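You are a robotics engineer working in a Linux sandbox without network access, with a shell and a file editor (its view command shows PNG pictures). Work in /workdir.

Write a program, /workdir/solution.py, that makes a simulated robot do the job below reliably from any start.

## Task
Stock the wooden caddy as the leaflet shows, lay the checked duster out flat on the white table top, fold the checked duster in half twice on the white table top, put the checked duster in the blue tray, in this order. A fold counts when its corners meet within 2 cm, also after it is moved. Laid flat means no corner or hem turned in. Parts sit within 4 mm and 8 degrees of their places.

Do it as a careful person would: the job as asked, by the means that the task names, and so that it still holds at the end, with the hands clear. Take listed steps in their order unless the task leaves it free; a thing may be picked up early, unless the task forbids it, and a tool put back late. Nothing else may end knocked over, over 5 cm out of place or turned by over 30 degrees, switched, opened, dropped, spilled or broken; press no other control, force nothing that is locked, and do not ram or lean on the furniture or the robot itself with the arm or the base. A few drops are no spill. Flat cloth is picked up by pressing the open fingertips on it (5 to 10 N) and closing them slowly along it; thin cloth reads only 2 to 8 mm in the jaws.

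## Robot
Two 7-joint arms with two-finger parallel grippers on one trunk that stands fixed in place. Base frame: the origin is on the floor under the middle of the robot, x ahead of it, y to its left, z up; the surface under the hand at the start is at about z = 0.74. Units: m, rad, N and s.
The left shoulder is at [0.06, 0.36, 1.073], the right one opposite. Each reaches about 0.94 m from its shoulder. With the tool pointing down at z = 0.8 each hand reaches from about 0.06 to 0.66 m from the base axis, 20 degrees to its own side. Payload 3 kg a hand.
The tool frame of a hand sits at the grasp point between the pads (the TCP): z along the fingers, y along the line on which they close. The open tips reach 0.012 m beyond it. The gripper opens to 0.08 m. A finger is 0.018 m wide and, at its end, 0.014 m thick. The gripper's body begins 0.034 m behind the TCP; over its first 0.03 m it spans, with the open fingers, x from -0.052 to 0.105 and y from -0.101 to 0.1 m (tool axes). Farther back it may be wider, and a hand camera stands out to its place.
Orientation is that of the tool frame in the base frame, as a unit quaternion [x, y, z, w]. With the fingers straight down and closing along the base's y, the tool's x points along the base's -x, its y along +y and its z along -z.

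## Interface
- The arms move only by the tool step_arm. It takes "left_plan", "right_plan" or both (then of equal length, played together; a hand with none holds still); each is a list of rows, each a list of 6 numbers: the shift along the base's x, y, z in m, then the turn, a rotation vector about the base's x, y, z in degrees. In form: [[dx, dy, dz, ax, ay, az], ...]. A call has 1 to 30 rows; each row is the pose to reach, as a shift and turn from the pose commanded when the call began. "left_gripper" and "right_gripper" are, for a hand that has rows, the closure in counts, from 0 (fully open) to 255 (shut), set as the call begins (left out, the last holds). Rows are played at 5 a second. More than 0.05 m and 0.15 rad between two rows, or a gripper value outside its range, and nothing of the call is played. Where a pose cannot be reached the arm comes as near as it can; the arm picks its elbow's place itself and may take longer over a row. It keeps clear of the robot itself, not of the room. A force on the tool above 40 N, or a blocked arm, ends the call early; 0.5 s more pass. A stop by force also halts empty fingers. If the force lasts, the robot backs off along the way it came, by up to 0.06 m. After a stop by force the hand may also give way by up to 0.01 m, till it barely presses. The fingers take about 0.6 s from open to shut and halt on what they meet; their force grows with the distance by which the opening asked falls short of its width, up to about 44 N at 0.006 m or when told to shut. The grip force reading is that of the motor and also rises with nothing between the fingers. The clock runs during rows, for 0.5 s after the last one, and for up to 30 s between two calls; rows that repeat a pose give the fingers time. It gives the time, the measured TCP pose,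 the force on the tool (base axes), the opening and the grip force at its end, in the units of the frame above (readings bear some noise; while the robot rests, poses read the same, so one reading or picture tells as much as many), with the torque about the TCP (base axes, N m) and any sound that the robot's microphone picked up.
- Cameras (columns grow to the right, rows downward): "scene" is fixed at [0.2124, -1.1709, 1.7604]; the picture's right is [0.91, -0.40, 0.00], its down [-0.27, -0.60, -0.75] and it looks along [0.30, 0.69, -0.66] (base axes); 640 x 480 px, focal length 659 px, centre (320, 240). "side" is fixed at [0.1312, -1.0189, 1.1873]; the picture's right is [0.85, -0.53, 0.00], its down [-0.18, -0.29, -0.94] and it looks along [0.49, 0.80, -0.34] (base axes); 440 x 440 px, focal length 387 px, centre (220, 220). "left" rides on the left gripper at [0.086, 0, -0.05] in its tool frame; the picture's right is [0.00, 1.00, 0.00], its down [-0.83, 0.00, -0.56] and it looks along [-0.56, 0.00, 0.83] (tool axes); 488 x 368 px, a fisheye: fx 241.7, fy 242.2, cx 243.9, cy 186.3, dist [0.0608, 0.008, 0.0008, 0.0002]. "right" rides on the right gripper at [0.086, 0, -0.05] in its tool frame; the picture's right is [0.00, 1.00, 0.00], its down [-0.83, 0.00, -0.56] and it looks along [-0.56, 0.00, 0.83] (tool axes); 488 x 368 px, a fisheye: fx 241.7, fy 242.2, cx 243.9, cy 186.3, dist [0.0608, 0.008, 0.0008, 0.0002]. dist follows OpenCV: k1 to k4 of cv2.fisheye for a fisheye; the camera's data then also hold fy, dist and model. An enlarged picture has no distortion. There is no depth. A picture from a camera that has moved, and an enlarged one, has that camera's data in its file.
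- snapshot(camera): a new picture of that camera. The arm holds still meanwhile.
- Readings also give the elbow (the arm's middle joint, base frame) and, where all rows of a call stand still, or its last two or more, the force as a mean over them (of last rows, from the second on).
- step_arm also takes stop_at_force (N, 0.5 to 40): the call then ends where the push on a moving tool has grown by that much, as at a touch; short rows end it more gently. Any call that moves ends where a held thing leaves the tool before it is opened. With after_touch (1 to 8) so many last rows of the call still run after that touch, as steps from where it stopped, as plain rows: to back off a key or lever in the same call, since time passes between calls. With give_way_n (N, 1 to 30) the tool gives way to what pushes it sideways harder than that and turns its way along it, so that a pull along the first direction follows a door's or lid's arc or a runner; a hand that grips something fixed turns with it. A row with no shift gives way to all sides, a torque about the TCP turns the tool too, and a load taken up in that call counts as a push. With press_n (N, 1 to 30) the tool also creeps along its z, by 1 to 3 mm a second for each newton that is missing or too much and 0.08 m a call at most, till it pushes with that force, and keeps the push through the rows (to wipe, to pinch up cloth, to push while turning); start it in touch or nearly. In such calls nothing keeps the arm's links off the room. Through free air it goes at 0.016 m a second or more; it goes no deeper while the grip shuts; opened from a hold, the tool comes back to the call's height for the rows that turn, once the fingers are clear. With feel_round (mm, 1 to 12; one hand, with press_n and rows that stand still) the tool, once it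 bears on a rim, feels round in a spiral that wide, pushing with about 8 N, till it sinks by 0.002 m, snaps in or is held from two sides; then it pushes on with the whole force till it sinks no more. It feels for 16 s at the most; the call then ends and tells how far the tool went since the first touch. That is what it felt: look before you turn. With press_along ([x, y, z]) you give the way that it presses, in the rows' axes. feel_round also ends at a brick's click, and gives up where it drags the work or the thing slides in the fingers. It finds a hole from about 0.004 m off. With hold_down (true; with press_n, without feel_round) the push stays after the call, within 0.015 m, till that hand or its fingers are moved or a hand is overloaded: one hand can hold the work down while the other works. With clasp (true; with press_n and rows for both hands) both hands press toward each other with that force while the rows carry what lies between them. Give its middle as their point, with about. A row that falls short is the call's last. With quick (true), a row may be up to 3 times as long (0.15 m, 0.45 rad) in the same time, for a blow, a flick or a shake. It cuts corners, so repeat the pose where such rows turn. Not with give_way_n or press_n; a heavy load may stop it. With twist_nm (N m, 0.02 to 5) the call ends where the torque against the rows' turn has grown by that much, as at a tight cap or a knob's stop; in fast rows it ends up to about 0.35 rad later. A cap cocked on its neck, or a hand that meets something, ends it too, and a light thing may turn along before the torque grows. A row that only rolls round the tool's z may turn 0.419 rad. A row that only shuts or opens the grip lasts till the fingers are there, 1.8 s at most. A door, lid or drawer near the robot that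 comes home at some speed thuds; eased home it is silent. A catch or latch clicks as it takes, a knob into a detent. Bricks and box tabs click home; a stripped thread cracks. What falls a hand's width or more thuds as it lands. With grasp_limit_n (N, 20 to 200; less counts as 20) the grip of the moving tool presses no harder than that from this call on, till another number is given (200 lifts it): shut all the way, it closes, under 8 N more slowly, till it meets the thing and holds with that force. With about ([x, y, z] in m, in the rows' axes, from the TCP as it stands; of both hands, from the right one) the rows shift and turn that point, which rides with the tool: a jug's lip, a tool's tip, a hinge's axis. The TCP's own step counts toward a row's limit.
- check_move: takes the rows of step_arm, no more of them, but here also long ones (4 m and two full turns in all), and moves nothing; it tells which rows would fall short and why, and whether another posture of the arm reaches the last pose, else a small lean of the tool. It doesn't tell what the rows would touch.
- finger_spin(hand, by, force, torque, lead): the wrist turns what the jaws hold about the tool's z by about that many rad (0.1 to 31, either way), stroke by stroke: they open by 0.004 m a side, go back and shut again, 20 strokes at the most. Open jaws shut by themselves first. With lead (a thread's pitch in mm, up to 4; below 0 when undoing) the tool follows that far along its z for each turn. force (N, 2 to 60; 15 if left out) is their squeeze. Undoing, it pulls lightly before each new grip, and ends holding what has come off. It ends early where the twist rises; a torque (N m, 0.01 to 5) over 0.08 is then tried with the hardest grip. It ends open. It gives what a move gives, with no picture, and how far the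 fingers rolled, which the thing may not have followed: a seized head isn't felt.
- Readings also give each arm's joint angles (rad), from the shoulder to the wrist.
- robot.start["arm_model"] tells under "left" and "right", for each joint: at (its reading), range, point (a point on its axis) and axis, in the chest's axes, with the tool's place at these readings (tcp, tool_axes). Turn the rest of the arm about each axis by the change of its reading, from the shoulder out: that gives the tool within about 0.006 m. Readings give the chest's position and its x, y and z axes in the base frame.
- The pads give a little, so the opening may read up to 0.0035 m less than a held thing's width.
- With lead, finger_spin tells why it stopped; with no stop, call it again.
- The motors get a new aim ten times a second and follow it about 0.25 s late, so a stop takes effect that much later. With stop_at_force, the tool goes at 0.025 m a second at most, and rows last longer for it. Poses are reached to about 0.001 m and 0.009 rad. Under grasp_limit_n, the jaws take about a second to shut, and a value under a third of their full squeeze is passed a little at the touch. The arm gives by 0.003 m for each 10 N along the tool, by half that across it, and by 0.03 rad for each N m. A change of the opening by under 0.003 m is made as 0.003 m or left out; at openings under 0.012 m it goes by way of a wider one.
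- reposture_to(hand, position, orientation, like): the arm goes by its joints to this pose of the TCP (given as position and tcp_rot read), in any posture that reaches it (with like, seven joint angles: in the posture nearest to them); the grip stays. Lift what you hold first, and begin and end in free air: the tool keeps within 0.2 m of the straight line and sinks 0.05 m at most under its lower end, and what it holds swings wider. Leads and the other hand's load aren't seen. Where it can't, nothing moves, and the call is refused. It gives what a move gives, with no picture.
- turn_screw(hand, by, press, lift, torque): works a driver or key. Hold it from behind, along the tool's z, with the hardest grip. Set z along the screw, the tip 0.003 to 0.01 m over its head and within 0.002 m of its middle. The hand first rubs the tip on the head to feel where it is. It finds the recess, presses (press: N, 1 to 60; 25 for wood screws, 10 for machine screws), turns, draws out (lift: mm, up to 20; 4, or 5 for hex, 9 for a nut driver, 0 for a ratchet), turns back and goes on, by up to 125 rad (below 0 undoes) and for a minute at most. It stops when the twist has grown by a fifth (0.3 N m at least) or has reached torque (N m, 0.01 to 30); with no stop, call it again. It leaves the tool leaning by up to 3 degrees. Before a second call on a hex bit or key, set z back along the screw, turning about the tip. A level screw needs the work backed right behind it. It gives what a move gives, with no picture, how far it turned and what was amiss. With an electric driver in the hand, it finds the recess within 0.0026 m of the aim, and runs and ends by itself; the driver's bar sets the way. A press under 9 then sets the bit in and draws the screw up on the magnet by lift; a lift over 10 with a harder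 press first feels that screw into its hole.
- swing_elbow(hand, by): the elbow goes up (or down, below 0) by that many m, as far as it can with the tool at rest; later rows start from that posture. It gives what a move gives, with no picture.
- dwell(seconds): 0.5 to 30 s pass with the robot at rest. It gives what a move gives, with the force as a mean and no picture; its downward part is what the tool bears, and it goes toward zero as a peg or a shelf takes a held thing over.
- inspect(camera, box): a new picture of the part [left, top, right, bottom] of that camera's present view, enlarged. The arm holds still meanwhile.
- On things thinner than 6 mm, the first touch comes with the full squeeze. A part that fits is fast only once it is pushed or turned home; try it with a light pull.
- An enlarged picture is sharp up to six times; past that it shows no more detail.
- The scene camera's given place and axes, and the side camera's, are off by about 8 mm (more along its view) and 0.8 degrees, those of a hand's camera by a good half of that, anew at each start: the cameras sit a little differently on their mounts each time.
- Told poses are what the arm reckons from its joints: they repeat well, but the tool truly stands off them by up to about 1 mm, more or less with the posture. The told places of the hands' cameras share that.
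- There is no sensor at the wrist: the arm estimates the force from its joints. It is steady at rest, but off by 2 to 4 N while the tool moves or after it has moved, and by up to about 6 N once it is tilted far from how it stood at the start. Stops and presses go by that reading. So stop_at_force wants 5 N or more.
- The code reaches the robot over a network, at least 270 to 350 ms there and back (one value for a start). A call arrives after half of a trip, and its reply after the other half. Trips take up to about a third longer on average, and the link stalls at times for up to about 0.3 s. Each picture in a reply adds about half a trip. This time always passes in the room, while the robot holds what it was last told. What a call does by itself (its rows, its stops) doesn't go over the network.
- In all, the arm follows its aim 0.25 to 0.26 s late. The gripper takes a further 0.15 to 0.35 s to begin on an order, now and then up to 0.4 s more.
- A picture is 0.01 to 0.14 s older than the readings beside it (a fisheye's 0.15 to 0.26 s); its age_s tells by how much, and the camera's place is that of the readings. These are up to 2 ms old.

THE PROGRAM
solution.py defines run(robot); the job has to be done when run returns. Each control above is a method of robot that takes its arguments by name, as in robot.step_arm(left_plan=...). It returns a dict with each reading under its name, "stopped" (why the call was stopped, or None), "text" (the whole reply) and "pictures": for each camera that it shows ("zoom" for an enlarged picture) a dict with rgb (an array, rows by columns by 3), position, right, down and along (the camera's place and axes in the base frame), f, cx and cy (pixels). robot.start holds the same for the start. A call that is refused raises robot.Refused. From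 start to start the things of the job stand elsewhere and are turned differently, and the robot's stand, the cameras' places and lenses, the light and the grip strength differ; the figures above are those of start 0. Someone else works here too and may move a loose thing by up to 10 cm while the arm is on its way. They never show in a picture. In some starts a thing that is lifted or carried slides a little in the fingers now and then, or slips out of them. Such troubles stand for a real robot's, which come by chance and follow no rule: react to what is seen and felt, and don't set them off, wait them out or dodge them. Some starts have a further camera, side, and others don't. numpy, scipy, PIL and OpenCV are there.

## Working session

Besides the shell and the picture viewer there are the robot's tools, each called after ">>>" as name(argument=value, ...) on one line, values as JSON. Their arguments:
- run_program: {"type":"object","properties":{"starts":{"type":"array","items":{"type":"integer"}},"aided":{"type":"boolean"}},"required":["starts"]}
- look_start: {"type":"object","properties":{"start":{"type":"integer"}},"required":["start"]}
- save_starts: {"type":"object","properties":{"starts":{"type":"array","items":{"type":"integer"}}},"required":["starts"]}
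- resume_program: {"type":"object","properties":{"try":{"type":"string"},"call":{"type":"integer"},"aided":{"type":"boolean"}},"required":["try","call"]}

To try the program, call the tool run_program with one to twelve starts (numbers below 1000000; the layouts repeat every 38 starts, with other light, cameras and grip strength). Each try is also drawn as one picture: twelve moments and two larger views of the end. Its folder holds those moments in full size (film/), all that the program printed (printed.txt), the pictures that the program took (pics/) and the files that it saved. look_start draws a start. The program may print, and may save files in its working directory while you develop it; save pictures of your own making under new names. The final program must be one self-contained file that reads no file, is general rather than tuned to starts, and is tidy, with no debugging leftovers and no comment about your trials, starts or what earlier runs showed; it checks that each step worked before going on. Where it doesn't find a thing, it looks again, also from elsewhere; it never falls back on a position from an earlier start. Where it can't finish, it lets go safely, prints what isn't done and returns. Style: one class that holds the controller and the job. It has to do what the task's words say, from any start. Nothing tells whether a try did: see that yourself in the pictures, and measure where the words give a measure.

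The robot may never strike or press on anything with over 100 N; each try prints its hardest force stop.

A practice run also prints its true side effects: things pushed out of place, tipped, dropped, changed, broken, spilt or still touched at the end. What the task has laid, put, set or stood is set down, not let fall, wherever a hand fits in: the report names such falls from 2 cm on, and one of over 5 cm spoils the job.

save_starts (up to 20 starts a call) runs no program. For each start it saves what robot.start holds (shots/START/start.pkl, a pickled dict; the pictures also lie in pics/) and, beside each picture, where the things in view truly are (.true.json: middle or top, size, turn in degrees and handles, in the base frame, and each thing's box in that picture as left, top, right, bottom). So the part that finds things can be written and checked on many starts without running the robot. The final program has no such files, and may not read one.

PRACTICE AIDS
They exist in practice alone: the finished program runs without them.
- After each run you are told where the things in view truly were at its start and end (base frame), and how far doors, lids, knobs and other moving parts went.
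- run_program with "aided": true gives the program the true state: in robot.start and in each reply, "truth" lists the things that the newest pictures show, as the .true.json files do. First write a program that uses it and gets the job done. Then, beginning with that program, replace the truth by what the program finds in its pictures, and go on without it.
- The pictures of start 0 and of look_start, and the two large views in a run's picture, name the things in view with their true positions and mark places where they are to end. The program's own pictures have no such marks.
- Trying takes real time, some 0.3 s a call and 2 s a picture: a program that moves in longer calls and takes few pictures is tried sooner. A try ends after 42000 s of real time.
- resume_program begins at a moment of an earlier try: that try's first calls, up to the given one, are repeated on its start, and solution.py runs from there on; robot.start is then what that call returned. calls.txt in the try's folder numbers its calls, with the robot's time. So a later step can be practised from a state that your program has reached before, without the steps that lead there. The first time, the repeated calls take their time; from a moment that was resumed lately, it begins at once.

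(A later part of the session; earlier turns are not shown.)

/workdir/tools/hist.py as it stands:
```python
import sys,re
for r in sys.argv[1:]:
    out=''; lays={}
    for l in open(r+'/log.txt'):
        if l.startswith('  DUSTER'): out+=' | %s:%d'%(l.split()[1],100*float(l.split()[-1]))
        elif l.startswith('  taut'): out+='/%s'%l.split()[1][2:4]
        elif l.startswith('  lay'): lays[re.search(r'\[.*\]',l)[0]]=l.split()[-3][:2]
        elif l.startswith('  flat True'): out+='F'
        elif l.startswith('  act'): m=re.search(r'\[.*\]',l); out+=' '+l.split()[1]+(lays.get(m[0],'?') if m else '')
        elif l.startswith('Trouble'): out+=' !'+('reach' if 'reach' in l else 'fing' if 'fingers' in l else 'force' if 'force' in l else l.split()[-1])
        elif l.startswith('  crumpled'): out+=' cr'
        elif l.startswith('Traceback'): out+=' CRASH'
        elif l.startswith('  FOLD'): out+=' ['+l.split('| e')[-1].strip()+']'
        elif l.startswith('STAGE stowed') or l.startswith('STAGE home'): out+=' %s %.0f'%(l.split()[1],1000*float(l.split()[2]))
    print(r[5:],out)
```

```bash
cd /workdir && cat src/f_stock.py; cat dev/hook.py dev/f5.py dev/i1.py
```

```text
    # ------------------------------------------------------------ stocking the caddy

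    def plan_handling(self, hand, held, parts, spins, without=None, gaps=(0.0,), squeeze=0.0):
        """Plan the way straight down from carrying height to where a part rests as one of parts.

        held is the part's pose in the tool frame, spins are the turns about its axis to choose from.
        Where the hand does not fit, the way may end short by one of gaps, or pass low things closer by squeeze.
        Ways that were blocked cost more.
        """
        choices = []
        for part in parts:
            lift = max(CARRY_Z - hull_of(part, 0.0)[:, 2].min(), 0.05)
            for spin, short in grid(spins, gaps):
                low = pose_of(part) @ upright((0, 0, 0), spin) @ np.linalg.inv(held)
                if low[2, 2] < -0.5:
                    blocked = sum((np.abs(low - pose) < [0.3, 0.3, 0.3, 0.03]).all() for pose in self.blocked)
                    choices.append((150 * short + 3 * abs(low[2, 1]) + 3 * blocked,
                                    [shifted(low, up) for up in (lift, short + 0.03, short)]))
        obstacles = np.array([block(self.table, TABLE_HALF, TABLE_Z - 0.001), *self.obstacles(without)])
        obstacles[(TABLE_Z < obstacles[:, 6]) & (obstacles[:, 6] < CARRY_Z), 5:] -= squeeze
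        return self.plan({hand: choices}, span_of(part.shape, held) + JAW_PLAY, 0.002, obstacles) if choices else None

    def plan_seating(self, hand, held, step):
        """Plan the way of a held part down into its seat."""
        gaps = (0.0, 0.006, 0.011, 0.015) if step.shape is ROLL else (0.0, 0.005)
        return self.plan_handling(hand, held, [step._replace(spot=to_base(self.caddy, step.spot))], SPINS, gaps=gaps)

    def plan_standing(self, hand, held, step):
        """Plan the way of a held part down to stand on a free spot."""
        return self.plan_handling(hand, held, [step._replace(spot=self.free_spot())], SPINS, gaps=(0.0, 0.017))

    def plan_laying(self, hand, held, step):
        """Plan the way of a held part down to lie on a free spot, end on to the table's edge."""
        middle = self.free_spot() + [0, 0, step.shape.radius]
        parts = [step._replace(spot=middle - axis * step.shape.height / 2, axis=axis)
                 for axis in circle([0, 0, 0], 1, 24) if axis[:2] @ heading(self.table[2]) < -0.9]
        return self.plan_handling(hand, held, parts, (0.0, np.pi))

    def free_spot(self):
        """A spot of the table with room about it, in easy reach of both hands."""
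        spots = self.on_table(np.arange(-0.26, 0.1, 0.02), np.arange(-0.5, 0.6, 0.02), [0.0])[:, :2]
        inland = 0.7 * (TABLE_HALF - np.abs(to_local(self.table, spots))).min(1)
        room = np.min([inland, *(side_gap(obstacle, spots) for obstacle in self.obstacles())], 0)
        strain = sum(np.maximum(np.abs(length(spots - self.arms[hand]["points"][0, :2]) - 0.55) - 0.1, 0) for hand in HANDS)
        return at_height(spots[np.argmax(np.minimum(room, 0.15) - 0.3 * strain)], TABLE_Z)

    def plan_pick(self, part, step, ends):
        """Plan to take a part so that it can be put down for a step by the first of the planners ends that can.

        Gives the plan, the part's pose in the tool frame and that planner, or None.
        """
        versions = [part, flipped(part)] if part.shape.bore and not stands(part) else [part]
        for squeeze, end in itertools.product((0.0, 0.003, 0.006), ends):
            best, least = None, np.inf
            for (cost, grip), hand in itertools.product(grips_of(part) + makeshift_grips(part.shape) * (end == self.plan_laying), HANDS):
                cost, held = cost + length(part.spot[:2] - self.arms[hand]["points"][0, :2]), np.linalg.inv(grip)
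                pick = cost < least and self.plan_handling(hand, held, versions, SPINS, without=part, squeeze=squeeze)
                put = pick and end(hand, held, step)
                if put and cost + pick[hand]["cost"] + put[hand]["cost"] < least:
                    best, least = (pick, held, end), cost + pick[hand]["cost"] + put[hand]["cost"]
            if best:
                return best
        return None

    def plan_turn(self, wanted, step):
        """Plan to seat a part, or to set it down for a better grip or, if it is hemmed in, to set a neighbour aside.

        Gives the part to be taken and its step with what plan_pick gives, or None.
        """
        for part in sorted(self.loose, key=lambda other: length(other.spot - wanted.spot)):
            own = step if part[:2] == step[:2] else Part(*part[:3])
            ends = [self.plan_seating] * (own is step and stands(part)) + [self.plan_standing] + [self.plan_laying] * (not stands(part))
            found = length(part.spot - wanted.spot) < 0.14 and self.plan_pick(part, own, ends)
            if found:
                return part, own, *found
        return None

    def locate(self, step, mishap):
        """A loose part of the sort that a step needs. After a mishap it is sought about that spot first."""
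        known = [part for part in self.loose if part[:2] == step[:2]]
        if known and mishap is None:
            return min(known, key=lambda part: (stands(part), length(part.spot - self.free_spot())))
        for offset in (None, 0.0, 0.06, -0.06) if mishap is not None else (0.0, 0.06, -0.06):
            if offset is None:
                views = [view for view in [self.look_at(mishap, 0.3, slant=0.2)] if view is not None]
                for view in views:
                    self.follow_caddy(view)
            else:
                views = self.survey(offset)
                self.take_stock(views)
                self.loose = [part for part in self.loose if part[:2] != step[:2]]
            for spot in self.stray_spots(views, step.colour) if views else ():
                part = self.examine(step, spot, 0.5 if offset else 0.65)
                if part is not None:
                    self.loose = [other for other in self.loose if length(middle_of(other) - middle_of(part)) > 0.03]
                    self.loose.append(part)
                    self.find_parts(views)
                    return part
        raise RuntimeError("it was not found")

    def holds(self, hand, shape):
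        """Whether the jaws stand as wide as a part."""
        return min(2 * shape.radius, self.spans[hand]) - 0.0095 < self.opening(hand) < self.spans[hand] + 0.0035

    def pick_part(self, part, plan, held, sure=False):
        """Take up a part as planned. Gives its pose in the tool frame, or None if it seems to have been moved."""
        (hand, way), = plan.items()
        self.take_up(plan)
        if not sure:
            self.find_parts([self.look(hand)])
        shifts = [now.spot - part.spot for now in self.loose if now[:2] == part[:2]]
        if not shifts or length(shifts).min() > 0.005:
            return None
        top, near, low = (shifted(pose, level=min(shifts, key=length)) for pose in way["path"])
        self.spans[hand] = span_of(part.shape, held)
        self.move({hand: [top, near]}, opening=self.spans[hand] + JAW_PLAY)
        self.loose = [other for other in self.loose if length(middle_of(other) - middle_of(part)) > 0.012]
        if self.move({hand: [low]}, step=0.005, stop_at_force=8) and self.aim[hand][2, 3] > low[2, 3] + 0.004:
            self.blocked.append(low)
            raise RuntimeError("the fingers met something on the way down")
        self.set_jaws([hand], 0.0, grasp_limit_n=30)
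        if not self.holds(hand, part.shape):
            self.release(hand)
            raise RuntimeError("the fingers did not close on it")
        held = np.linalg.inv(self.pose(hand)) @ low @ held
        held[1, 3] = -held[1, 2] * part.shape.height / 2
        shell = [circle([0, 0, up], part.shape.radius - 0.007, 8) for up in (0.007, part.shape.height - 0.007)]
        self.load[hand] = np.insert(transform(held, np.vstack(shell)), 3, 0.009, 1)
        self.move({hand: [near, top]}, step=0.025)
        return held

    def follow_caddy(self, view):
        """The caddy's exact pose in a view that shows it, also if it has been moved; else None."""
        pose = self.fit_caddy(view)
        if pose is None:
            nearby = self.caddy + grid(*[np.arange(-0.12, 0.13, 0.015)] * 2, np.arange(-0.75, 0.8, 0.15))
            pose = self.fit_caddy(view) if self.find_caddy([view], nearby) else None
        return pose

    def held_pose(self, view, shape, held):
        """The pose of a held part in the tool frame, as the camera of that hand sees it; it may have slid."""
        whole, expected = dict(view, image=view["whole"]), view["tool"] @ held
        steady, share = self.fit_part(whole, shape, expected, (0.002, 0.002, 0, 0, 0, 0))
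        slid, slid_share = self.fit_part(whole, shape, expected, (0.004, 0.002, 0.004, 0, 0.1, 0), (14, 10, 6, 4, 2))
        print("  held", (np.linalg.inv(expected) @ steady)[:2, 3] * 1000, round(share, 2), (np.linalg.inv(expected) @ slid)[:3, 3] * 1000, np.degrees(slid[:2, 2]), round(slid_share, 2))  # dev
        return np.linalg.inv(view["tool"]) @ (slid if slid_share > max(share + 0.25, 0.55) else steady)

    def insert(self, hand, held, seat, mouth, short):
        """Lower a held part through the mouth of its seat, feeling for it if need be. Tells whether it went in."""
        for _ in range(3):
            miss = at_height(seat, mouth + 0.004) - (self.pose(hand) @ held)[:3, 3]
            if length(miss[:2]) < 0.001 and abs(miss[2]) < 0.003:
                break
            self.move({hand: [shifted(self.aim[hand], up, miss) for up in (0.0, miss[2])]}, 0.025, settle=1)
        for again in (False, True):
            if again and (self.pose(hand) @ held)[2, 3] > mouth - 0.003:
                self.move({hand: [self.aim[hand]]}, settle=2, press_n=8, feel_round=4, press_along=[0, 0, -1])
            sink = (self.pose(hand) @ held)[2, 3] - seat[2] - short
            self.move({hand: [shifted(self.aim[hand], -sink)]}, 0.005, stop_at_force=7 + 7 * again)
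            print("  left", ((self.pose(hand) @ held)[:3, 3] - seat) * 1000, short)  # dev
            if (self.pose(hand) @ held)[2, 3] < seat[2] + short + 0.005:
                return True
        return False

    def carry(self, hand, shape, plan):
        """Carry a held part to the start of a plan."""
        if plan is None:
            raise RuntimeError("the hand cannot put it there")
        self.take_up(plan)
        if not self.holds(hand, shape):
            raise RuntimeError("it slipped from the fingers")

    def seat_part(self, hand, held, step):
        """Set a held part in its seat, let go, and see that it sits there."""
        for attempt in range(4):
            plan, planned = self.plan_seating(hand, held, step), to_base(self.caddy, step.spot)
            self.carry(hand, step.shape, plan)
            view, before = self.look(hand), held
            self.note_held(view, held, step)  # dev
            caddy, held = self.follow_caddy(view), self.held_pose(view, step.shape, held)
            if caddy is None and attempt % 2 == 0:
                self.take_stock(self.survey())
                continue
            caddy = upright([*self.caddy[:2], 0.0], self.caddy[2]) if caddy is None else caddy
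            if length(transform(caddy, step.spot) - planned) < 0.008 and length(turn_between(before, held)) < 0.07:
                top, _, low = plan[hand]["path"]
                short = max((low @ before)[2, 3] - step.spot[2], 0.0)
                if self.insert(hand, held, transform(caddy, step.spot), step.shape.mouth, short):
                    break
                self.move({hand: [shifted(self.aim[hand], top[2, 3] - self.aim[hand][2, 3])]}, 0.02)
        else:
            raise RuntimeError("it would not go into its seat")
        self.release(hand)
        if not self.sits(self.look(hand), step):
            raise RuntimeError("it does not sit in its place")

    def sits(self, view, step):
        """Whether a view shows the top of a step's part just where it belongs."""
        self.fit_caddy(view)
        shape, seat = step.shape, upright(to_base(self.caddy, step.spot))
        strokes = np.vstack([rim([0, 0, shape.height], radius) for radius in (shape.radius, shape.bore) if radius])
        pose, share = fit_edges(view, strokes, seat, (0.002, 0.002, 0, 0, 0, 0))
        face = transform(pose, circle([0, 0, shape.height], shape.radius - 0.004))
        filled = np.nan_to_num(sample(view, face, tint(view["whole"], step.colour))).mean()
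        print("  sits", (pose - seat)[:2, 3] * 1000, share, filled)  # dev
        return (share > 0.28 or shape is ROLL) and filled > 0.25 and length((pose - seat)[:2, 3]) < 0.0035

    def set_down(self, hand, held, step, planner):
        """Set a held part down on the table, where the planner finds room. One that lies may roll, so it has to be sought."""
        plan = planner(hand, held, step)
        self.carry(hand, step.shape, plan)
        _, near, low = plan[hand]["path"]
        self.move({hand: [near, shifted(low, 0.012)]}, 0.025)
        self.move({hand: [shifted(low, -0.002)]}, 0.004, stop_at_force=6)
        self.release(hand)
        if planner == self.plan_standing:
            self.loose.append(step._replace(spot=at_height((low @ held)[:2, 3], TABLE_Z)))

    def release(self, hand):
        """Let go of a part and rise clear of it."""
        self.set_jaws([hand], self.spans[hand] + JAW_PLAY)
        self.load[hand] = np.empty((0, 4))
        self.rise(hand)

    def rise(self, hand):
        """Take a hand straight up till it is over all the things on the table."""
        if self.aim[hand][2, 3] < CARRY_Z + 0.03:
            self.move({hand: [shifted(self.aim[hand], CARRY_Z + 0.04 - self.aim[hand][2, 3])]}, 0.03)

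    def shift_caddy(self, part):
        """Draw the caddy by its post away from a part that it hems in, but not so far that it is out of place."""
        shifts = circle([0, 0, 0], CADDY_LEEWAY, 24)[:, :2] - self.caddy_shift
        boards = to_base(self.caddy, along_sides(rectangle(BOARD_HALF))) + np.vstack([shifts, [0, 0]])[:, None]
        others = [thing for thing in self.obstacles() if not within(self.caddy, BOARD_HALF, thing[:2])]
        gaps = length(boards - middle_of(part)[:2]).min(1)
        gains = (gaps - gaps[-1]) * (gap(others, at_height(boards, TABLE_Z + 0.002)).min(1) > 0.002)
        if gaps[-1] > 0.13 or gains.max() < 0.01:
            raise RuntimeError("no hand can get at it")
        post, shift = to_base(self.caddy, POST_XY), shifts[gains.argmax()]
        plan = self.cheapest(self.plan_pinches({hand: np.array([[*post, yaw, POST_Z - 0.005], [*post + shift, yaw, POST_Z + 0.025]])}, 0.046, pressed=())
                             for hand in HANDS for yaw in np.arange(0, np.pi, 0.4))
        if self.take_hold(plan, 0.046):
            self.nudge(dict.fromkeys(plan, shift), 0.005, stop_at_force=20)
            self.caddy, self.caddy_shift = self.caddy + [*shift, 0.0], self.caddy_shift + shift
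        self.let_go(plan, 0.046)
        self.follow_caddy(self.look(*plan))

    def stock_part(self, step):
        """Bring a part into its seat: make room and regrip it where need be, and seek it again after a mishap."""
        mishap, doubted = None, np.zeros(3)
        for _ in range(16):
            part = self.locate(step, mishap)
            if part.axis[2] > 0.99 and length(part.spot - to_base(self.caddy, step.spot)) < 0.004:
                self.loose = [other for other in self.loose if other is not part]
                break
            turn, mishap = self.plan_turn(part, step), None
            if turn is None:
                print("Trouble hemmed")  # dev
                self.shift_caddy(part)
                continue
            part, sort, plan, held, end = turn
            (hand,) = plan
            print("  plan", hand, part.colour, end.__name__, np.degrees(np.arccos(-held[2, 2])), span_of(part.shape, held))  # dev
            try:
                held = self.pick_part(part, plan, held, sure=length(part.spot - doubted) < 0.005)
                if held is None:
                    doubted = part.spot
                    self.loose = [other for other in self.loose if length(other.spot - part.spot) > 0.003]
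                elif part.shape is POT and stands(part) and self.opening(hand) < 2 * POT.rims[0][0] + 0.0005:
                    self.turn_over(hand, part)
                elif end == self.plan_seating:
                    self.seat_part(hand, held, step)
                    break
                else:
                    self.set_down(hand, held, sort, end)
            except RuntimeError as trouble:
                print(f"Trouble with the {part.colour} {part.shape.name}: {trouble}")
                self.note_trouble(part)  # dev
                if len(self.load[hand]) and self.holds(hand, part.shape):
                    self.rise(hand)
                    self.set_down(hand, held, sort, self.plan_standing if end == self.plan_seating else end)
                else:
                    self.release(hand)
                    self.set_jaws([hand], FULL_OPEN)
            mishap = self.aim[hand][:3, 3] if self.missing(*step[:2]) > 0 else None
        else:
            raise RuntimeError("it kept going astray")
        self.seated.append(step)

    def turn_over(self, hand, part):
        """Put back a pot whose slim end has shown that it stands on its lid, so that it can be turned."""
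        self.move({hand: [shifted(self.aim[hand], TABLE_Z + POT.grip + 0.012 - self.aim[hand][2, 3])]}, 0.025)
        self.move({hand: [shifted(self.aim[hand], -0.014)]}, 0.004, stop_at_force=6)
        self.release(hand)
        self.loose.append(flipped(part))

import sys, time, pickle, traceback
def setup(robot):
    sys.stdout=open('log.txt','w',buffering=1); np.set_printoptions(precision=4,suppress=True,linewidth=200)
    job=Job(robot); job.t0=time.time(); job.ncall=0; job.truth={}
    order=job.order
    def logged(control,**a):
        try: r=order(control,**a); job.ncall+=1
        except RuntimeError as e: print('Trouble REFUSED',e,a.get('hand'),np.round(a.get('like',0),3)); raise
        for t in r.get('truth') or []:
            o=job.truth.get(t['name']); job.truth[t['name']]=t
            if o and 'centre' in t and 'tape' not in t['name'] and length(np.subtract(o['centre'],t['centre']))>0.012 and max(o['centre'][2],t['centre'][2])<(0.8 if 'leaf' not in t['name'] else 2): print('  MOVED',t['name'],o['centre'],t['centre'],o.get('yaw'),t.get('yaw'),'tilt',t.get('tilt'))
        if r.get('truth'): job.truths=r['truth']
        H=[h for h in HANDS if h+'_plan' in a or a.get('hand')==h]
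        print('#%d %.1f/%.0f'%(job.ncall,job.readings['t'],time.time()-job.t0),control[:4],a.get('camera',''),*[f"{h[0]} n{len(a.get(h+'_plan',[]))} p{job.readings[h+'_position']} f{job.readings[h+'_contact_force']} w{job.opening(h)}" for h in H],
              'dq %.2f'%np.abs(job.joints(a['hand'])-a['like']).max() if 'like' in a else '',*[k for k in a if k in('press_n','stop_at_force','feel_round')],r.get('stopped') or '')
        return r
    job.order=logged
    def note_held(view,held,step):
        c=transform(view['tool']@held,[0,0,step.shape.height/2]); T=[t for t in getattr(job,'truths',[]) if step.shape.name in t['name'] and step.colour in t['name']]
        if T:
            t=min(T,key=lambda t:length(t['centre']-c)); d=(t['centre']-c)@(view['tool']@held)[:3,:3]
            if length(d)>0.003 or t['tilt']>3:
                print('  SLID',d*1000,t['tilt']); job.saved.setdefault('slid',[]).append((view,held,step[0],step[1][0],t))
    def note_trouble(step):
        job.order('snapshot',camera='scene')
        print('  TRUTH',[(t['centre'],t['tilt']) for t in getattr(job,'truths',[]) if step.shape.name in t['name'] and step.colour in t['name']])
    def note_stray(views,step,spot):
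        T=[t for t in getattr(job,'truths',[]) if step.shape.name in t['name'] and step.colour in t['name']]
        print('  STRAY TRUTH',[(t['centre'],t['tilt']) for t in T]); job.nstray=getattr(job,'nstray',0)+1
        dump('stray%d'%job.nstray,dict(views=views,step=STOCK.index(step),spot=spot,truth=T,state=state(job),wide=getattr(job,'wide',None)))
    spots=job.stray_spots
    def stray_spots(views,colour): job.wide=views; return spots(views,colour)
    job.stray_spots=stray_spots
    def note_duster(views,outline):
        job.ndust=getattr(job,'ndust',0)+1; d=job.truth.get('checked duster')
        if d: D=np.array(d['own_corners']); print('  DUSTER',job.ndust,D[:,:2].tolist(),'adj',np.round(length(D-np.roll(D,-1,0))*1000),d['top_z'],d['lies_open'])
        dump('dust%02d'%job.ndust,dict(views=[{k:v for k,v in w.items() if k!='whole'} for w in views],outline=outline,truth=d,state=state(job),call=job.ncall))
    def note_fold(tag,plan):
        if not job.truth or tag=='drawn': return
        for h in HANDS if tag in('shut','over') else ['right'] if tag=='drawn' else []: job.order('inspect',camera=h,box=[144,130,344,330])
        if tag=='end': return
        F=np.array([*to_base(job.table,[-TABLE_HALF[0],0]),job.table[2]]); D=TC(job); X=np.c_[to_local(F,D),D[:,2]-TABLE_Z]*1000
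        if tag=='start': job.corder=np.lexsort((-X[:,1],X[:,0]>100)); job.cmid=X[:,1].mean()
        print('  P',tag,np.round(X[job.corder]-[0,job.cmid,0]).astype(int).tolist(),*['%s %s w%.1f'%(h[0],np.round(np.r_[to_local(F,job.pose(h)[:3,3]),job.pose(h)[2,3]-PINCH_Z]*1000-[0,job.cmid,0]),job.opening(h)*1000) for h in HANDS],'draw %d'%(1000*job.draw))
    job.note_fold=note_fold; job.span,job.press=0.07,10; job.rounds=10
    job.note_duster=note_duster; job.note_hang=job.note_action=lambda:None
    job.note_stray=note_stray; job.note_held=note_held; job.note_trouble=note_trouble
    return job
def pack(x):
    if isinstance(x,dict): return {k:(v.astype(np.float16) if k in('image','whole') else pack(v)) for k,v in x.items()}
    if isinstance(x,(list,tuple)): return [pack(v) for v in x]
    return x
def dump(name,x): pickle.dump(pack(x),open(name+'.pkl','wb'))
def state(j):
    d={k:getattr(j,k,None) for k in ('table','tray','leaflet','caddy','heap','duster','home','mount','gains','rest','arms')}
    d['loose']=[(p.colour,p.shape.name,p.spot,p.axis) for p in j.loose]; d['seated']=[STOCK.index(p) for p in j.seated]; return d
def restore(j,d):
    SH={s.name:s for s in (SPOOL,POT,ROLL)}
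    for k,v in d.items(): setattr(j,k,v)
    j.loose=[Part(c,SH[n],np.array(s),np.array(a)) for c,n,s,a in d['loose']]; j.seated=[STOCK[i] for i in d['seated']]
def resume(robot):
    import base64
    st=robot.start
    if 'left_position' not in st: st=dict(st,**robot.dwell(seconds=0.5))
    S=pickle.loads(base64.b64decode(STATES)); key=min(S,key=lambda k:np.abs(np.r_[st['left_position'],st['right_position']]-k).sum())
    Job.arm_model=lambda s,h:S[key]['arms'][h]
    class R:
        start=st
        def __getattr__(s,k): return getattr(robot,k)
    job=setup(R()); restore(job,S[key]); return job
def duster(job,cam='scene'):
    job.order('snapshot',camera=cam); d=job.truth['checked duster']; print('   duster',d['own_corners'],d['top_z'],d['lies_open']); return np.array(d['own_corners'])
def spread(C): return length(C[:,None]-C).max()
def layers(job,yaw,tag):
    job.order('snapshot',camera='scene'); d=job.truth['checked duster']; D=np.array(d['own_corners']); R=np.c_[to_local([*D.mean(0)[:2],yaw],D),D[:,2]-D[:,2].mean()]
    print('  L',tag,np.round(R*1000).astype(int).tolist(),'adj',np.round(length(D-np.roll(D,-1,0))*1000),'max %.0f'%(1000*spread(D)),d['top_z'],d['lies_open']); return D
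def watch(job,zoom=None):
    order=job.order
    def watched(control,**a):
        r=order(control,**a)
        if control=='step_arm':
            l,q=job.pose('left')[:3,3],job.pose('right')[:3,3]
            if zoom:
                for h in HANDS: order('inspect',camera=h,box=zoom)
            else: order('snapshot',camera='scene')
            d=job.truth['checked duster']; D=np.array(d['own_corners'])
            print('  W%d'%job.ncall,np.round(np.c_[to_local([*(l+q)[:2]/2,bearing(-leftward((l-q)[:2]))],D),D[:,2]-l[2]]*1000).astype(int).tolist(),d['top_z'],'z%.3f'%l[2],[job.opening(h) for h in HANDS])
        return r
    job.order=watched
def shot(job,size=0.25,cams=('scene',)):
    c=np.mean([job.pose(h)[:3,3] for h in HANDS if job.pose(h)[2,3]<1.0 or job.opening(h)<0.02] or [at_height(job.duster,0.8)],0)-[0,0,0.05]
    for cam in cams:
        if cam not in job.saved: job.saved[cam]=job.look(cam)
        v=job.saved[cam]; half=size*v['focal'][0]/length(c-v['frame'][:3,3])
        Job.order(job,'inspect',camera=cam,box=np.round(np.clip(project(v,c)+[[-half],[half]],0,v['image'].shape[1::-1])).astype(int).ravel().tolist())
def film(job,size=0.22,cams=('scene',)):
    order=job.order
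    def filmed(control,**a):
        r=order(control,**a)
        if control=='step_arm': shot(job,size,cams)
        return r
    job.order=filmed
def TC(job): return np.array(job.truth['checked duster']['own_corners'])
def ACW(job):
    D=TC(job)[:,:2]; return D if leftward(D[1]-D[0])@(D[2]-D[1])>0 else D[::-1]
def close(job,p,yaw,h=0.2,slant=0.8,r=0.1):
    v=job.look_at(np.array(p[:2]),h,slant=slant,yaw=yaw)
    if v is not None: job.enlarge(v,at_height(p[:2],TABLE_Z),r)
class Enough(BaseException): pass
def run(robot):
    job=setup(robot); note=job.note_duster; job.rounds=30; job.draw=0
    def counted(*a):
        note(*a)
        if time.time()-job.t0>3600 and not job.folded or job.ndust>70: job.drag_tray=lambda g:None; raise Enough
    job.note_duster=counted
    try:
        try: job.stock_caddy(); print('STAGE stocked',job.ncall)
        except RuntimeError as e: print('STAGE stock FAILED',e); dump('stocked',state(job)); raise Enough
        dump('stocked',state(job))
        job.tidy_duster()
        for h in HANDS: job.park(h)
    except Enough: pass
    except Exception: traceback.print_exc(file=sys.stdout)
    dump('state',state(job))
def run(robot):
    job=resume(robot); job.draw=0
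    try:
        D=duster(job); k=D[:,2].argmax(); out=unit(unit(D[k,:2]-D[k-1,:2])+unit(D[k,:2]-D[k-3,:2]))
        close(job,D[k],bearing(out)+(1.57 if abs(wrap(bearing(out)+1.57))<1.6 else -1.57),0.12,1.0,0.05)
        for inset,secs in ((0.005,0.5),(0.005,8),(0.02,8),(0.035,8)):
            p=D[k,:2]-inset*out
            plan=job.cheapest(job.plan_pinches({h:np.array([[*p,y,PINCH_Z+0.008]])},0.0,pressed=()) for h in HANDS for y in (bearing(out),))
            job.come_down(plan,0.0); job.bear_down(plan); job.order('dwell',seconds=secs); job.ease_off(plan); job.withdraw(plan)
            print('X',inset,secs); duster(job); job.order('dwell',seconds=5); duster(job)
        close(job,D[k],bearing(out)+(1.57 if abs(wrap(bearing(out)+1.57))<1.6 else -1.57),0.12,1.0,0.05)
    except Exception: traceback.print_exc(file=sys.stdout)
```

```bash
cd /workdir && cat tools/sp.py | head -40; python3 tools/sp.py runs/112*; python3 tools/hist.py runs/112*
```

```text
# sp.py runs... : per look after flat: the pair gaps / spread, corner heights, and events
import sys,re,pickle,numpy as np
for r in sys.argv[1:]:
    out=''; on=False
    for l in open(r+'/log.txt'):
        if l.startswith('  flat True'): on=True; out+='\n   F'
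        elif l.startswith('  act'): on=False
        elif not on: continue
        elif l.startswith('  DUSTER'):
            k=int(l.split()[1]); D=np.array(pickle.load(open(r+'/dust%02d.pkl'%k,'rb'))['truth']['own_corners'])*1000
            a=np.linalg.norm(D-np.roll(D,-1,0),axis=1); m=np.linalg.norm(D[:,None]-D,axis=-1).max(); z='z'+','.join('%d'%v for v in np.sort(D[:,2]-740)[2:])
            out+=' %d:'%k+(z if a.min()>250 else '%d/%d%s'%(*a[a<200][:2],z) if m>250 else '<%d%s>'%(m,z))
        elif l.startswith('  P shut'): out+=' HOOK'
        elif l.startswith('Trouble'): out+=' !'+l.split()[-1]
    print(r[5:],out)
112_start191 
   F 9:z1,12 10:z1,11 11:z1,12 HOOK 12:7/14z5,15 13:7/7z5,8 HOOK 14:<7z7,8> 15:<7z7,8> 16:<11z7,9> 17:<11z7,9> HOOK 18:<10z10,11>
112_start241 
   F 10:z2,9 11:z1,8 12:z1,8 HOOK 13:8/5z5,6 14:8/4z5,6 15:7/5z4,6 HOOK 16:<9z4,7> 17:<9z4,7> 18:<9z3,7> 19:<9z3,7> HOOK !missed 20:<13z0,5> 21:<12z0,6> HOOK 22:<10z10,11>
112_start252 
112_start266 
   F 23:z3,10 24:z2,8 25:z2,8 HOOK 26:10/4z2,5 27:10/4z2,5 28:10/5z2,4 HOOK !missed 29:7/4z1,2 30:7/5z2,2 31:7/5z2,2 HOOK 32:<10z2,5> 33:<10z2,5> 34:<10z2,5> 35:<10z2,5> 36:<10z2,5> HOOK 37:<208z6,8>
112_start267 
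112_start268 
   F 7:z2,15 8:z1,14 9:z1,13 HOOK 10:14/11z1,1 11:13/11z1,1 12:15/10z1,1 HOOK 13:<23z13,21> 14:<23z13,21> 15:<25z13,21> 16:<24z12,20> 17:<24z12,20> HOOK !missed 18:<22z12,14> 19:<21z11,14> HOOK 20:<22z16,19>
112_start269 
   F 12:z1,8 13:z1,8 14:z1,8 HOOK 15:11/3z3,5 16:11/3z3,5 17:11/3z3,5 HOOK 18:<11z4,10> 19:<11z4,10> 20:<10z3,8> 21:<10z3,8> HOOK 22:<12z7,13>
112_start270 
   F 25:z1,11 26:z1,6 27:z1,8 HOOK 28:17/5z6,18 29:15/6z6,16 30:15/5z6,16 HOOK 31:<17z11,12> 32:<17z11,12> 33:<23z3,10> 34:<23z3,10> HOOK 35:<26z22,22>
112_start271 
   F 11:z1,7 12:z1,7 !one 13:z1,7
   F 15:z1,7 16:z1,7 HOOK 17:9/8z4,11 18:7/8z3,10 HOOK 19:<8z8,9> 20:<8z8,9> 21:<10z7,9> 22:<11z7,9> 23:<11z7,9> HOOK 24:<6z13,14>
112_start272 
   F 9:z2,8 10:z1,8 11:z1,8 HOOK 12:14/3z2,4 13:14/3z3,4 14:14/4z3,3 HOOK 15:<13z3,9> 16:<13z3,9> 17:<13z3,8> 18:<14z3,8> 19:<14z3,8> 20:<14z3,8> HOOK 21:<14z7,12>
112_start273 
   F 10:z3,6 11:z2,6 !stopped 12:z3,6 !stopped 13:z3,6 14:z1,5 HOOK 15:6/6z3,5 16:5/6z3,4 17:5/6z3,4 HOOK !missed 18:5/5z2,5 19:5/5z3,5 HOOK 20:<18z7,8> 21:<18z7,8> 22:<20z7,8> 23:<20z7,8> 24:<20z7,8> HOOK 25:<19z11,12>
112_start274 
   F 7:z8,12 8:z8,12 9:z8,12 HOOK 10:15/9z4,10 11:16/8z4,10 12:16/7z4,10 HOOK !missed 13:18/20z2,5 14:20/19z2,5 HOOK !missed 15:20/17z2,5 16:22/17z2,5 HOOK !missed !taken 17:22/18z2,5
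   F 44:z1,7 !there 45:z1,7
   F 46:z1,7 !there 47:z1,7
   F 48:z1,7 !there 49:z1,7
   F 50:z1,7 !there 51:z1,7
   F 52:z1,7 !there
112_start191  | 1:17 tr | 2:35 H1.0in/43 | 3:57 H2.2in/24 | 4:57 H1.3in/41 | 5:49 H1.5in/16 | 6:74 W2.8ou/34 | 7:78 sl | 8:100F | 9:100 | 10:100 | 11:100 | 12:51 | 13:51 | 14:26 | 15:26 | 16:27 | 17:27 | 18:27 stowed 10 home 11
112_start241  !fing | 1:15 tr | 2:36 H1.0in/18 | 3:44 H1.2in !repinch/33 | 4:56 H2.2in/20 | 5:68 H1.4in/16 | 6:65 H1.5in/16 | 7:70 W2.4ou/30 | 8:76 sl | 9:100F | 10:100 | 11:99 | 12:99 | 13:51 | 14:51 | 15:51 | 16:26 | 17:26 | 18:27 | 19:27 !missed | 20:26 | 21:26 | 22:26 stowed 10 home 10
112_start252  | 1:22 tr | 2:36 H1.3in/44 !reach CRASH
112_start266  | 1:17 tr | 2:40 H2.1in/15 | 3:77 H2.2in/19 | 4:92 W2.8ou/34 | 5:78 sl | 6:94 W2.9ou/33 | 7:76 sl | 8:99 W3.2ou/35 | 9:81 sl | 10:99 W3.2ou/35 | 11:81 sl | 12:99 W3.5ou/35 | 13:81 sl | 14:99 W3.3ou/35 | 15:81 sl | 16:99 W3.4ou/35 | 17:81 sl | 18:98 W3.9ou/35 | 19:81 sl | 20:99 W3.3ou/25 | 21:85 sl | 22:100F | 23:100 | 24:100 | 25:100 | 26:52 | 27:51 | 28:51 !missed | 29:51 | 30:51 | 31:51 | 32:26 | 33:26 | 34:27 | 35:27 | 36:27 | 37:25 stowed 208 home 209
112_start267  !one
112_start268  !fing | 1:21 tr | 2:44 H0.9in/43 | 3:55 H2.0on/23 | 4:93 W2.8ou/31 | 5:81 sl | 6:100F | 7:100 | 8:100 | 9:99 | 10:51 | 11:50 | 12:49 | 13:26 | 14:26 | 15:26 | 16:26 | 17:26 !missed | 18:26 | 19:27 | 20:26 stowed 22 home 21
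112_start269  | 1:15 tr | 2:35 H1.5in !one | 3:32 H1.1in/31 | 4:50 H1.7in !repinch/32 | 5:53 H1.2in !repinch/22 | 6:46 H1.2in/40 | 7:52 H1.5in/16 | 8:88 H2.0in/20 | 9:76 W2.1ou/35 | 10:81 sl | 11:100F | 12:100 | 13:98 | 14:98 | 15:51 | 16:51 | 17:51 | 18:26 | 19:26 | 20:26 | 21:26 | 22:26 stowed 12 home 13
112_start270  !one !one | 1:19 H1.1in/33 | 2:40 H1.0in/29 | 3:49 H1.3in/16 | 4:72 W1.6ou/26 | 5:76 sl | 6:94 W3.9ou/34 | 7:82 sl | 8:95 W4.1ou/34 | 9:83 sl | 10:97 W3.8ou/33 | 11:82 sl | 12:98 W3.8ou/34 | 13:87 sl | 14:97 W4.3ou/34 | 15:87 sl | 16:96 W4.6ou/34 | 17:87 sl | 18:96 W3.8ou/34 | 19:87 sl | 20:97 W3.9ou/35 | 21:79 sl | 22:99 W3.6ou !repinch/35 | 23:79 sl | 24:99F | 25:99 | 26:100 | 27:100 | 28:51 | 29:51 | 30:50 | 31:26 | 32:26 | 33:27 | 34:27 | 35:26 stowed 27 home 26
112_start271  !-3.165] !-3.179] !-3.253] !-3.253] !-2.956] | 1:18 tr | 2:31 H1.0in/24 | 3:57 H1.5in/16 | 4:60 H2.1in/16 | 5:81 W2.3ou/31 | 6:63 sl | 7:100 sl | 8:99 W3.5ou/35 | 9:77 sl | 10:100F | 11:100 | 12:99 !force | 13:99 sl | 14:100F | 15:100 | 16:98 | 17:50 | 18:51 | 19:26 | 20:26 | 21:27 | 22:26 | 23:26 | 24:26 stowed 6 home 7
112_start272  !one | 1:19 tr | 2:33 H1.2in/30 | 3:52 H2.4in/24 | 4:76 W2.1ou/20 | 5:66 sl | 6:79 W2.8ou/24 | 7:84 sl | 8:100F | 9:100 | 10:99 | 11:100 | 12:51 | 13:51 | 14:51 | 15:26 | 16:26 | 17:26 | 18:27 | 19:27 | 20:27 | 21:27 stowed 15 home 15
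112_start273  | 1:19 tr | 2:31 H1.1in/28 | 3:40 H1.6in !repinch/32 | 4:47 tr | 5:30 H0.9in/45 | 6:52 H1.5in/19 | 7:73 W2.4ou/27 | 8:77 sl | 9:100F | 10:100 | 11:100 !stopped | 12:100 !stopped | 13:100 | 14:100 | 15:51 | 16:51 | 17:50 !missed | 18:50 | 19:51 | 20:26 | 21:26 | 22:27 | 23:27 | 24:27 | 25:26 stowed 19 home 19
112_start274  !-1.945] !fing | 1:18 tr | 2:44 H1.5in !bare/34 | 3:61 H3.1in/34 | 4:89 W3.1ou/35 | 5:83 sl | 6:98F | 7:98 | 8:100 | 9:100 | 10:49 | 11:49 | 12:49 !missed | 13:50 | 14:50 !missed | 15:50 | 16:50 !missed !taken | 17:49 tr | 18:34 H0.7in/29 | 19:31 tr !repinch | 20:32 H0.6in/32 | 21:49 H1.3in/33 | 22:68 H1.7in/23 | 23:70 W1.7ou/31 | 24:68 sl | 25:89 W2.9ou/32 | 26:74 sl | 27:89 W3.0ou/31 | 28:77 sl | 29:76 W2.2ou/28 | 30:70 sl | 31:86 W2.9ou !repinch/23 | 32:66 sl | 33:81 W2.4ou/24 | 34:67 sl | 35:80 W1.9ou/22 | 36:65 sl | 37:76 W2.1ou/20 | 38:85 sl | 39:97 W2.5ou/24 | 40:84 sl | 41:98 W3.8ou/35 | 42:82 sl | 43:100F | 44:100 !there | 45:100F | 46:100 !there | 47:100F | 48:100 !there | 49:100F | 50:100 !there | 51:100F | 52:100 !there CRASH
```

```bash
cd /workdir && cat src/d_see.py | sed -n 1,140p; cat tools/seq.py tools/lib.py tools/states.py tools/lg.sh
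```

```text
    # ------------------------------------------------------------ seeing

    def view_of(self, picture, camera):
        """A white-balanced picture with its camera's data, the robot's own parts blanked out as NaN."""
        image = picture["rgb"].astype(np.float32)
        if camera not in self.gains:
            pixels = image[::4, ::4].reshape(-1, 3)
            pale = pixels[pixels.min(1) > 0.72 * pixels.max(1)]
            self.gains[camera] = 170 / np.median(pale[pale[:, 0] >= np.percentile(pale[:, 0], 35)], 0)
        told = rigid(np.transpose([picture[axis] for axis in ("right", "down", "along")]), picture["position"])
        view = {"camera": camera, "told": told, "frame": told, "tool": self.pose(camera) if camera in HANDS else None,
                "focal": np.array([picture["f"], picture.get("fy", picture["f"])]),
                "centre": np.array([picture["cx"], picture["cy"]]) - 0.5, "dist": picture.get("dist"),
                "image": image * self.gains[camera]}
        view["whole"] = view["image"].copy()
        self.remount(view)
        rows, columns = image.shape[:2]
        lines = sight_lines(view, np.stack(np.meshgrid(np.arange(1.5, columns, 4), np.arange(1.5, rows, 4)), -1))
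        hidden = np.zeros(lines.shape[:2], bool)
        for hand in HANDS:
            centres, radii = self.body(hand, self.joints(hand)[None], self.opening(hand))
            offsets, radii = centres[0] - view["frame"][:3, 3], 1.15 * radii + 0.003
            apart = length(offsets) > np.maximum(1.2 * radii, 0.06)
            widths = np.sqrt(1 - (radii[apart] / length(offsets[apart])) ** 2)
            hidden |= (lines @ unit(offsets[apart]).T > widths).any(-1)
        hidden = cv2.resize(hidden.astype(np.uint8), (columns, rows), interpolation=cv2.INTER_NEAREST)
        blank = ndimage.binary_dilation(ndimage.binary_erosion(image.max(-1) == 0, iterations=2), iterations=6)
        view["image"][(hidden > 0) | blank] = np.nan
        return view

    def remount(self, view):
        """Set a hand camera's view to where that camera is known to sit."""
        if view["tool"] is not None:
            view["frame"] = view["tool"] @ self.mount[view["camera"]] @ np.linalg.inv(view["tool"]) @ view["told"]

    def look(self, camera):
        """A new view from a camera."""
        return self.view_of(self.order("snapshot", camera=camera)["pictures"][camera], camera)

    def enlarge(self, view, point, reach):
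        """A new, enlarged view of what lies within reach of a point in a hand camera's last view."""
        half = reach * view["focal"][0] / length(point - view["frame"][:3, 3])
        box = np.clip(project(view, point) + [[-half], [half]], 0, view["image"].shape[1::-1])
        reply = self.order("inspect", camera=view["camera"], box=np.round(box).astype(int).ravel().tolist())
        return self.view_of(reply["pictures"]["zoom"], view["camera"])

    def viewpoints(self, hand, target, height, yaw=None, slant=0.3):
        """Choices of poses whose camera, height above a point, sees it from about slant off the vertical."""
        outward = bearing(target[:2] - self.arms[hand]["points"][0, :2])
        wanted = self.table[2] if yaw is None else yaw
        choices = []
        for turn, extra, tilt in grid([0, -0.4, 0.4, -0.8, 0.8], [0, 0.15, 0.3, 0.45], [0, 0.25, 0.5]):
            ahead = heading(wanted + turn)
            eye = at_height(target[:2] - height * np.tan(slant + extra) * ahead, TABLE_Z + height)
            pose = camera_pose(eye, wanted + turn, tilt * heading(outward) + (slant + extra - 0.45) * ahead)
            choices.append((abs(turn) + 3 * extra + 3 * tilt + 30 * max(0.25 - pose[0, 3], 0), [pose]))
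        return choices

    def look_at(self, target, height, hands=HANDS, margin=0.025, **how):
        """A view of a point of the table from the hand camera that gets there best, or None. One that glares comes second."""
        plans = [self.plan({hand: self.viewpoints(hand, target, height, **how)}, margin=margin) for hand in hands]
        costs = [plan[hand]["cost"] + length(target[:2] - self.arms[hand]["points"][0, :2]) if plan else np.inf
                 for hand, plan in zip(hands, plans)]
        for k in np.argsort(np.add(costs, [9 * (np.max(self.gains.get(hand, 1.0)) < GLARE_GAIN) for hand in hands]))[:np.isfinite(costs).sum()]:
            with suppress(RuntimeError):
                self.take_up(plans[k])
                return self.look(hands[k])
        return None

    @staticmethod
    def track_features(views, centre):
        """The pixels (views x features, NaN if lost) of small features of the things about a centre."""
        step, level = 0.001, TABLE_Z + 0.025
        raster = level_grid(centre, 0.26, step, level)
        pictures, valid = [], []
        for view in views:
            grey = np.log(sample(view, raster)[..., 1] + 15)
            seen = np.isfinite(grey)
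            grey = np.where(seen, grey, np.nanmean(grey))
            detail = cv2.GaussianBlur(grey, (0, 0), 1.0) - cv2.GaussianBlur(grey, (0, 0), 8.0)
            pictures.append(np.clip(128 + 110 * detail, 0, 255).astype(np.uint8))
            valid.append(ndimage.minimum_filter(seen, 25, mode="constant").astype(np.uint8))
        first = cv2.goodFeaturesToTrack(pictures[0], 250, 0.02, 8, mask=valid[0], blockSize=9)
        if first is None:
            raise RuntimeError("the camera shows nothing to take its bearings by")
        tracks = [first[:, 0]]
        for picture, seen in zip(pictures[1:], valid[1:]):
            there, found, _ = cv2.calcOpticalFlowPyrLK(pictures[0], picture, first, None, winSize=(15, 15), maxLevel=3)
            back, _, _ = cv2.calcOpticalFlowPyrLK(picture, pictures[0], there, None, winSize=(15, 15), maxLevel=3)
            good = (found[:, 0] > 0) & (length(back - first)[:, 0] < 0.3)
            good &= ndimage.map_coordinates(seen, there[:, 0, ::-1].T, order=0) > 0
            tracks.append(np.where(good[:, None], there[:, 0], np.nan))
        tracks = np.array(tracks)
        tracks = tracks[:, np.isfinite(tracks[..., 0]).sum(0) >= 3]
        return np.array([project(view, at_height(raster[0, 0, :2] + step * track, level))
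                         for view, track in zip(views, tracks)])

    def fit_mount(self, hand, views, pixels):
        """Shift and turn a hand's camera till its sight lines to each feature meet. Gives their median miss."""
        seen = np.isfinite(pixels[..., 0])

        def misses(change):
            turn = Rotation.from_rotvec(change[3:]).as_matrix()
            self.mount[hand] = rigid(turn, change[:3] + CAMERA_SEAT - turn @ CAMERA_SEAT)
            for view in views:
                self.remount(view)
            lines = np.array([sight_lines(view, np.nan_to_num(row)) for view, row in zip(views, pixels)])
            eyes = np.array([view["frame"][:3, 3] for view in views])[:, None, :, None]
            across = (np.eye(3) - lines[..., None] * lines[..., None, :]) * seen[..., None, None]
            points = np.linalg.solve(across.sum(0) + 1e-9 * np.eye(3), (across @ eyes).sum(0))
            return (across @ unit((points - eyes)[..., 0])[..., None])[..., 0][seen]

        best = least_squares(lambda change: np.r_[misses(change).ravel(), 0.2 * change], np.zeros(6),
                             loss="cauchy", f_scale=0.001, x_scale=0.005, diff_step=None, max_nfev=30)
        return np.median(length(misses(best.x)))

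    def calibrate(self, hand, centre):
        """Learn how a hand's camera sits on its mount, by turning it over the things about a centre."""
        ahead = unit(centre - self.arms[hand]["points"][0, :2])
        views = []
        for k, (turn, pitch, roll) in enumerate(((0.0, -0.15, 0.0), (0.0, -0.6, 0.0), (-0.6, -0.2, 0.45),
                                                 (-1.5, 0.0, 0.15), (0.0, 0.3, 0.0), (0.6, -0.2, -0.45),
                                                 (1.5, 0.0, -0.15))):
            choices = []
            for share, back in grid([1.0, 0.8, 0.6, 0.4], [0.07, 0.1, 0.14]):
                eye = at_height(centre - back * ahead + 0.03 * min(k, 1) * heading(2.4 * k), TABLE_Z + 0.29)
                choices.append((10 * back - 3 * share, [camera_pose(eye, bearing(ahead) + share * turn,
                                                                    share * (pitch * ahead + roll * leftward(ahead)))]))
            plan = self.plan({hand: choices}, margin=0.045)
            if plan is not None:
                self.take_up(plan)
                views.append(self.look(hand))
        self.saved[hand] = (views, centre)  # dev
        if len(views) < 4 or self.fit_mount(hand, views, self.track_features(views, centre)) > 0.004:
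            self.mount[hand] = np.eye(4)
            return False
        return True

    @staticmethod
    def fit_outline(views, feature, corners, places, step, finest=0.005):
# seq.py cols size run k... : top views at one scale, with the pinches that followed
exec(open('/workdir/tools/lib.py').read())
import re,os
cols,size=int(sys.argv[1]),int(sys.argv[2]); ims=[]; R=float(os.environ.get('R',0.28))
for a in sys.argv[3:]:
    if not a.isdigit(): r='/workdir/runs/'+a; log=open(r+'/log.txt').read(); continue
    d=undump(r+'/dust%02d.pkl'%int(a)); O=d['outline']; c=(O.min(0)+O.max(0))/2; st=2*R/size
    im=topshow(sample(d['views'][-1],level_grid(c,R,st,TABLE_Z+0.003))*1.2); n=len(im)
    px=lambda p:tuple(np.int32(np.round((n-1)/2-(np.array(p)[1::-1]-c[::-1])/st)).tolist())
    if d['truth']:
        for k,p in enumerate(d['truth']['own_corners']): cv2.circle(im,px(p),3,(0,255,0) if k%2 else (0,160,255),-1)
    seg=log.split('  DUSTER %d '%int(a))[1].split('  DUSTER')[0]
    for l in [l for l in seg.split('\n') if 'press_n' in l][:1]:
        for p in re.findall(r' p(\[.*?\])',l): cv2.circle(im,px(eval(p)),6,(0,0,255),2)
    cv2.putText(im,r.split('start')[1]+'.'+a+' '+' '.join(re.findall(r'taut (\S+)',seg)+re.findall(r'  act (\S+)',seg)),(2,14),0,0.5,(255,0,255),2); ims.append(cv2.resize(im,(size,size)))
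montage(ims,cols,'/workdir/view/a.png')
import sys,glob,types,pickle,time; sys.path.insert(0,'/workdir/tools')
import numpy as np, cv2
import truth as TR
from mont import grid as montage, L
np.set_printoptions(precision=4,suppress=True,linewidth=170)
exec(''.join(open(f).read() for f in sorted(glob.glob('/workdir/src/[a-y]_*.py'))))
def job(s):
    return Job(types.SimpleNamespace(start=TR.load(s)))
def start_views(j): return [j.view_of(p,c) for c,p in j.robot.start['pictures'].items()]
def u8(im): return np.nan_to_num(im).clip(0,255).astype(np.uint8)
def topshow(im): return np.ascontiguousarray(u8(im).swapaxes(0,1)[::-1,::-1])
def unpack(x):
    if isinstance(x,dict): return {k:(v.astype(np.float32) if k in('image','whole') else unpack(v)) for k,v in x.items()}
    if isinstance(x,(list,tuple)): return [unpack(v) for v in x]
    return x
def undump(p): return unpack(pickle.load(open(p,'rb')))
class Fake:
    """kinematic stand-in for the robot"""
    class Refused(Exception): pass
    def __init__(s,n): s.start=TR.load(n); s.job=None; s.n=0
    def put(s,h,q):
        T=s.job.flange(h,q[None])[0]; return {h+'_position':T[:3,3],h+'_tcp_rot':Rotation.from_matrix(T[:3,:3]).as_quat(),h+'_joint angles':q,'stopped':None,'text':''}
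    def reposture_to(s,hand,like,**k): s.n+=1; return s.put(hand,np.array(like))
    def snapshot(s,camera): return {'pictures':{camera:s.start['pictures'][camera]}}
    def step_arm(s,**a):
        r={}
        for h in HANDS:
            if h+'_plan' in a:
                q=s.job.joints(h)[None]; T=s.job.aim[h]
                for row in a[h+'_plan']:
                    q,ok=s.job.solve(h,q,rigid(Rotation.from_rotvec(row[3:],degrees=True).as_matrix()@T[:3,:3],T[:3,3]+row[:3])[None],3)
                r.update(s.put(h,q[0]))
                if h+'_gripper' in a: r[h+'_gripper_width']=max(0.003,0.08*(1-a[h+'_gripper']/255))
        return r
def fake(n):
    r=Fake(n); r.job=Job(r); return r.job

def recal(j,S,more=()):
    for h in HANDS:
        V,c=S[h]; j.mount[h]=np.eye(4)
        for v in V: j.remount(v)
        j.fit_mount(h,V,j.track_features(V,c))
    for v in [*S['survey'],*more]: j.remount(v)

def truth_job(s):
    j=fake(s); T=TR.things(s); V=start_views(j)
    def pl(n):
        t=TR.get(T,n); return np.array([*t.get('centre',t.get('top'))[:2],np.radians(t['yaw']+90)])
    j.table=pl('white table top'); j.tray=pl('tray'); j.find_leaflet(V)
    for h in HANDS: j.park(h)
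    j.caddy=pl('wooden caddy')
    for t in T:
        for sh in (SPOOL,POT,ROLL):
            if sh.name in t['name']: j.loose.append(Part(t['name'].split()[0],sh,at_height(t['centre'],TABLE_Z)))
    j.T=T
    return j
exec(open('/workdir/dev/hook.py').read())
def pic_view(j,f):
    import json
    p=json.load(open(f[:-4]+'.json')); p['rgb']=L(f); cam=f.split('_')[-1][:-4]
    if cam in HANDS:
        told=rigid(np.transpose([p[a] for a in ('right','down','along')]),p['position']); s=j.robot.start; q=s['pictures'][cam]
        t0=rigid(np.transpose([q[a] for a in ('right','down','along')]),q['position']); T=told@np.linalg.inv(t0)@rigid(Rotation.from_quat(s[cam+'_tcp_rot']).as_matrix(),s[cam+'_position'])
        j.readings[cam+'_position']=T[:3,3]; j.readings[cam+'_tcp_rot']=Rotation.from_matrix(T[:3,:3]).as_quat()
        j.readings[cam+'_joint angles']=j.trace(cam,T[None,None],np.zeros(1))[0][0,0]; j.readings[OTHER[cam]+'_joint angles']=j.rest[OTHER[cam]]
    return j.view_of(p,cam)
def run_job(r,name='state'):
    j=fake(int(r.split('start')[-1])%38); d=pickle.load(open(r+'/%s.pkl'%name,'rb')); restore(j,d.get('state',d)); return j
# usage: states.py runs/xxx[:pklname][@call] ...  -> dev/states.py
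import re,base64
exec(open('/workdir/tools/lib.py').read())
S={}
for a in sys.argv[1:]:
    a,_,n=a.partition('@'); a,_,name=a.partition(':'); log=open(a+'/log.txt').read()
    d=pickle.load(open(a+'/%s.pkl'%(name or 'state'),'rb'))
    if 'call' in d: n,d=d['call'],d['state']
    if name=='stocked' and not n: n=re.findall(r'STAGE stocked (\d+)',log)[0]
    if n: log=log[:log.find('\n#%d '%(int(n)+1))]; print(a,'call',n)
    key=sum((eval((re.findall(' %s n\\d+ p(\\[.*?\\])'%h,log) or ['[0,0,0]'])[-1]) for h in 'lr'),[])
    S[tuple(key)]=d
open('/workdir/dev/states.py','w').write('STATES=%r\n'%base64.b64encode(pickle.dumps(S)))
#!/bin/bash
for r in "$@"; do echo "== $r"; grep "^  P\|drift\|overhangs\|Trouble\|STAGE\|limit\|Error\|READY\|^X" $r/log.txt | sed 's/, / /g; s/\. / /g; s/  */ /g' | uniq -c | sed 's/^ *1 //' | cut -c1-180; done
```

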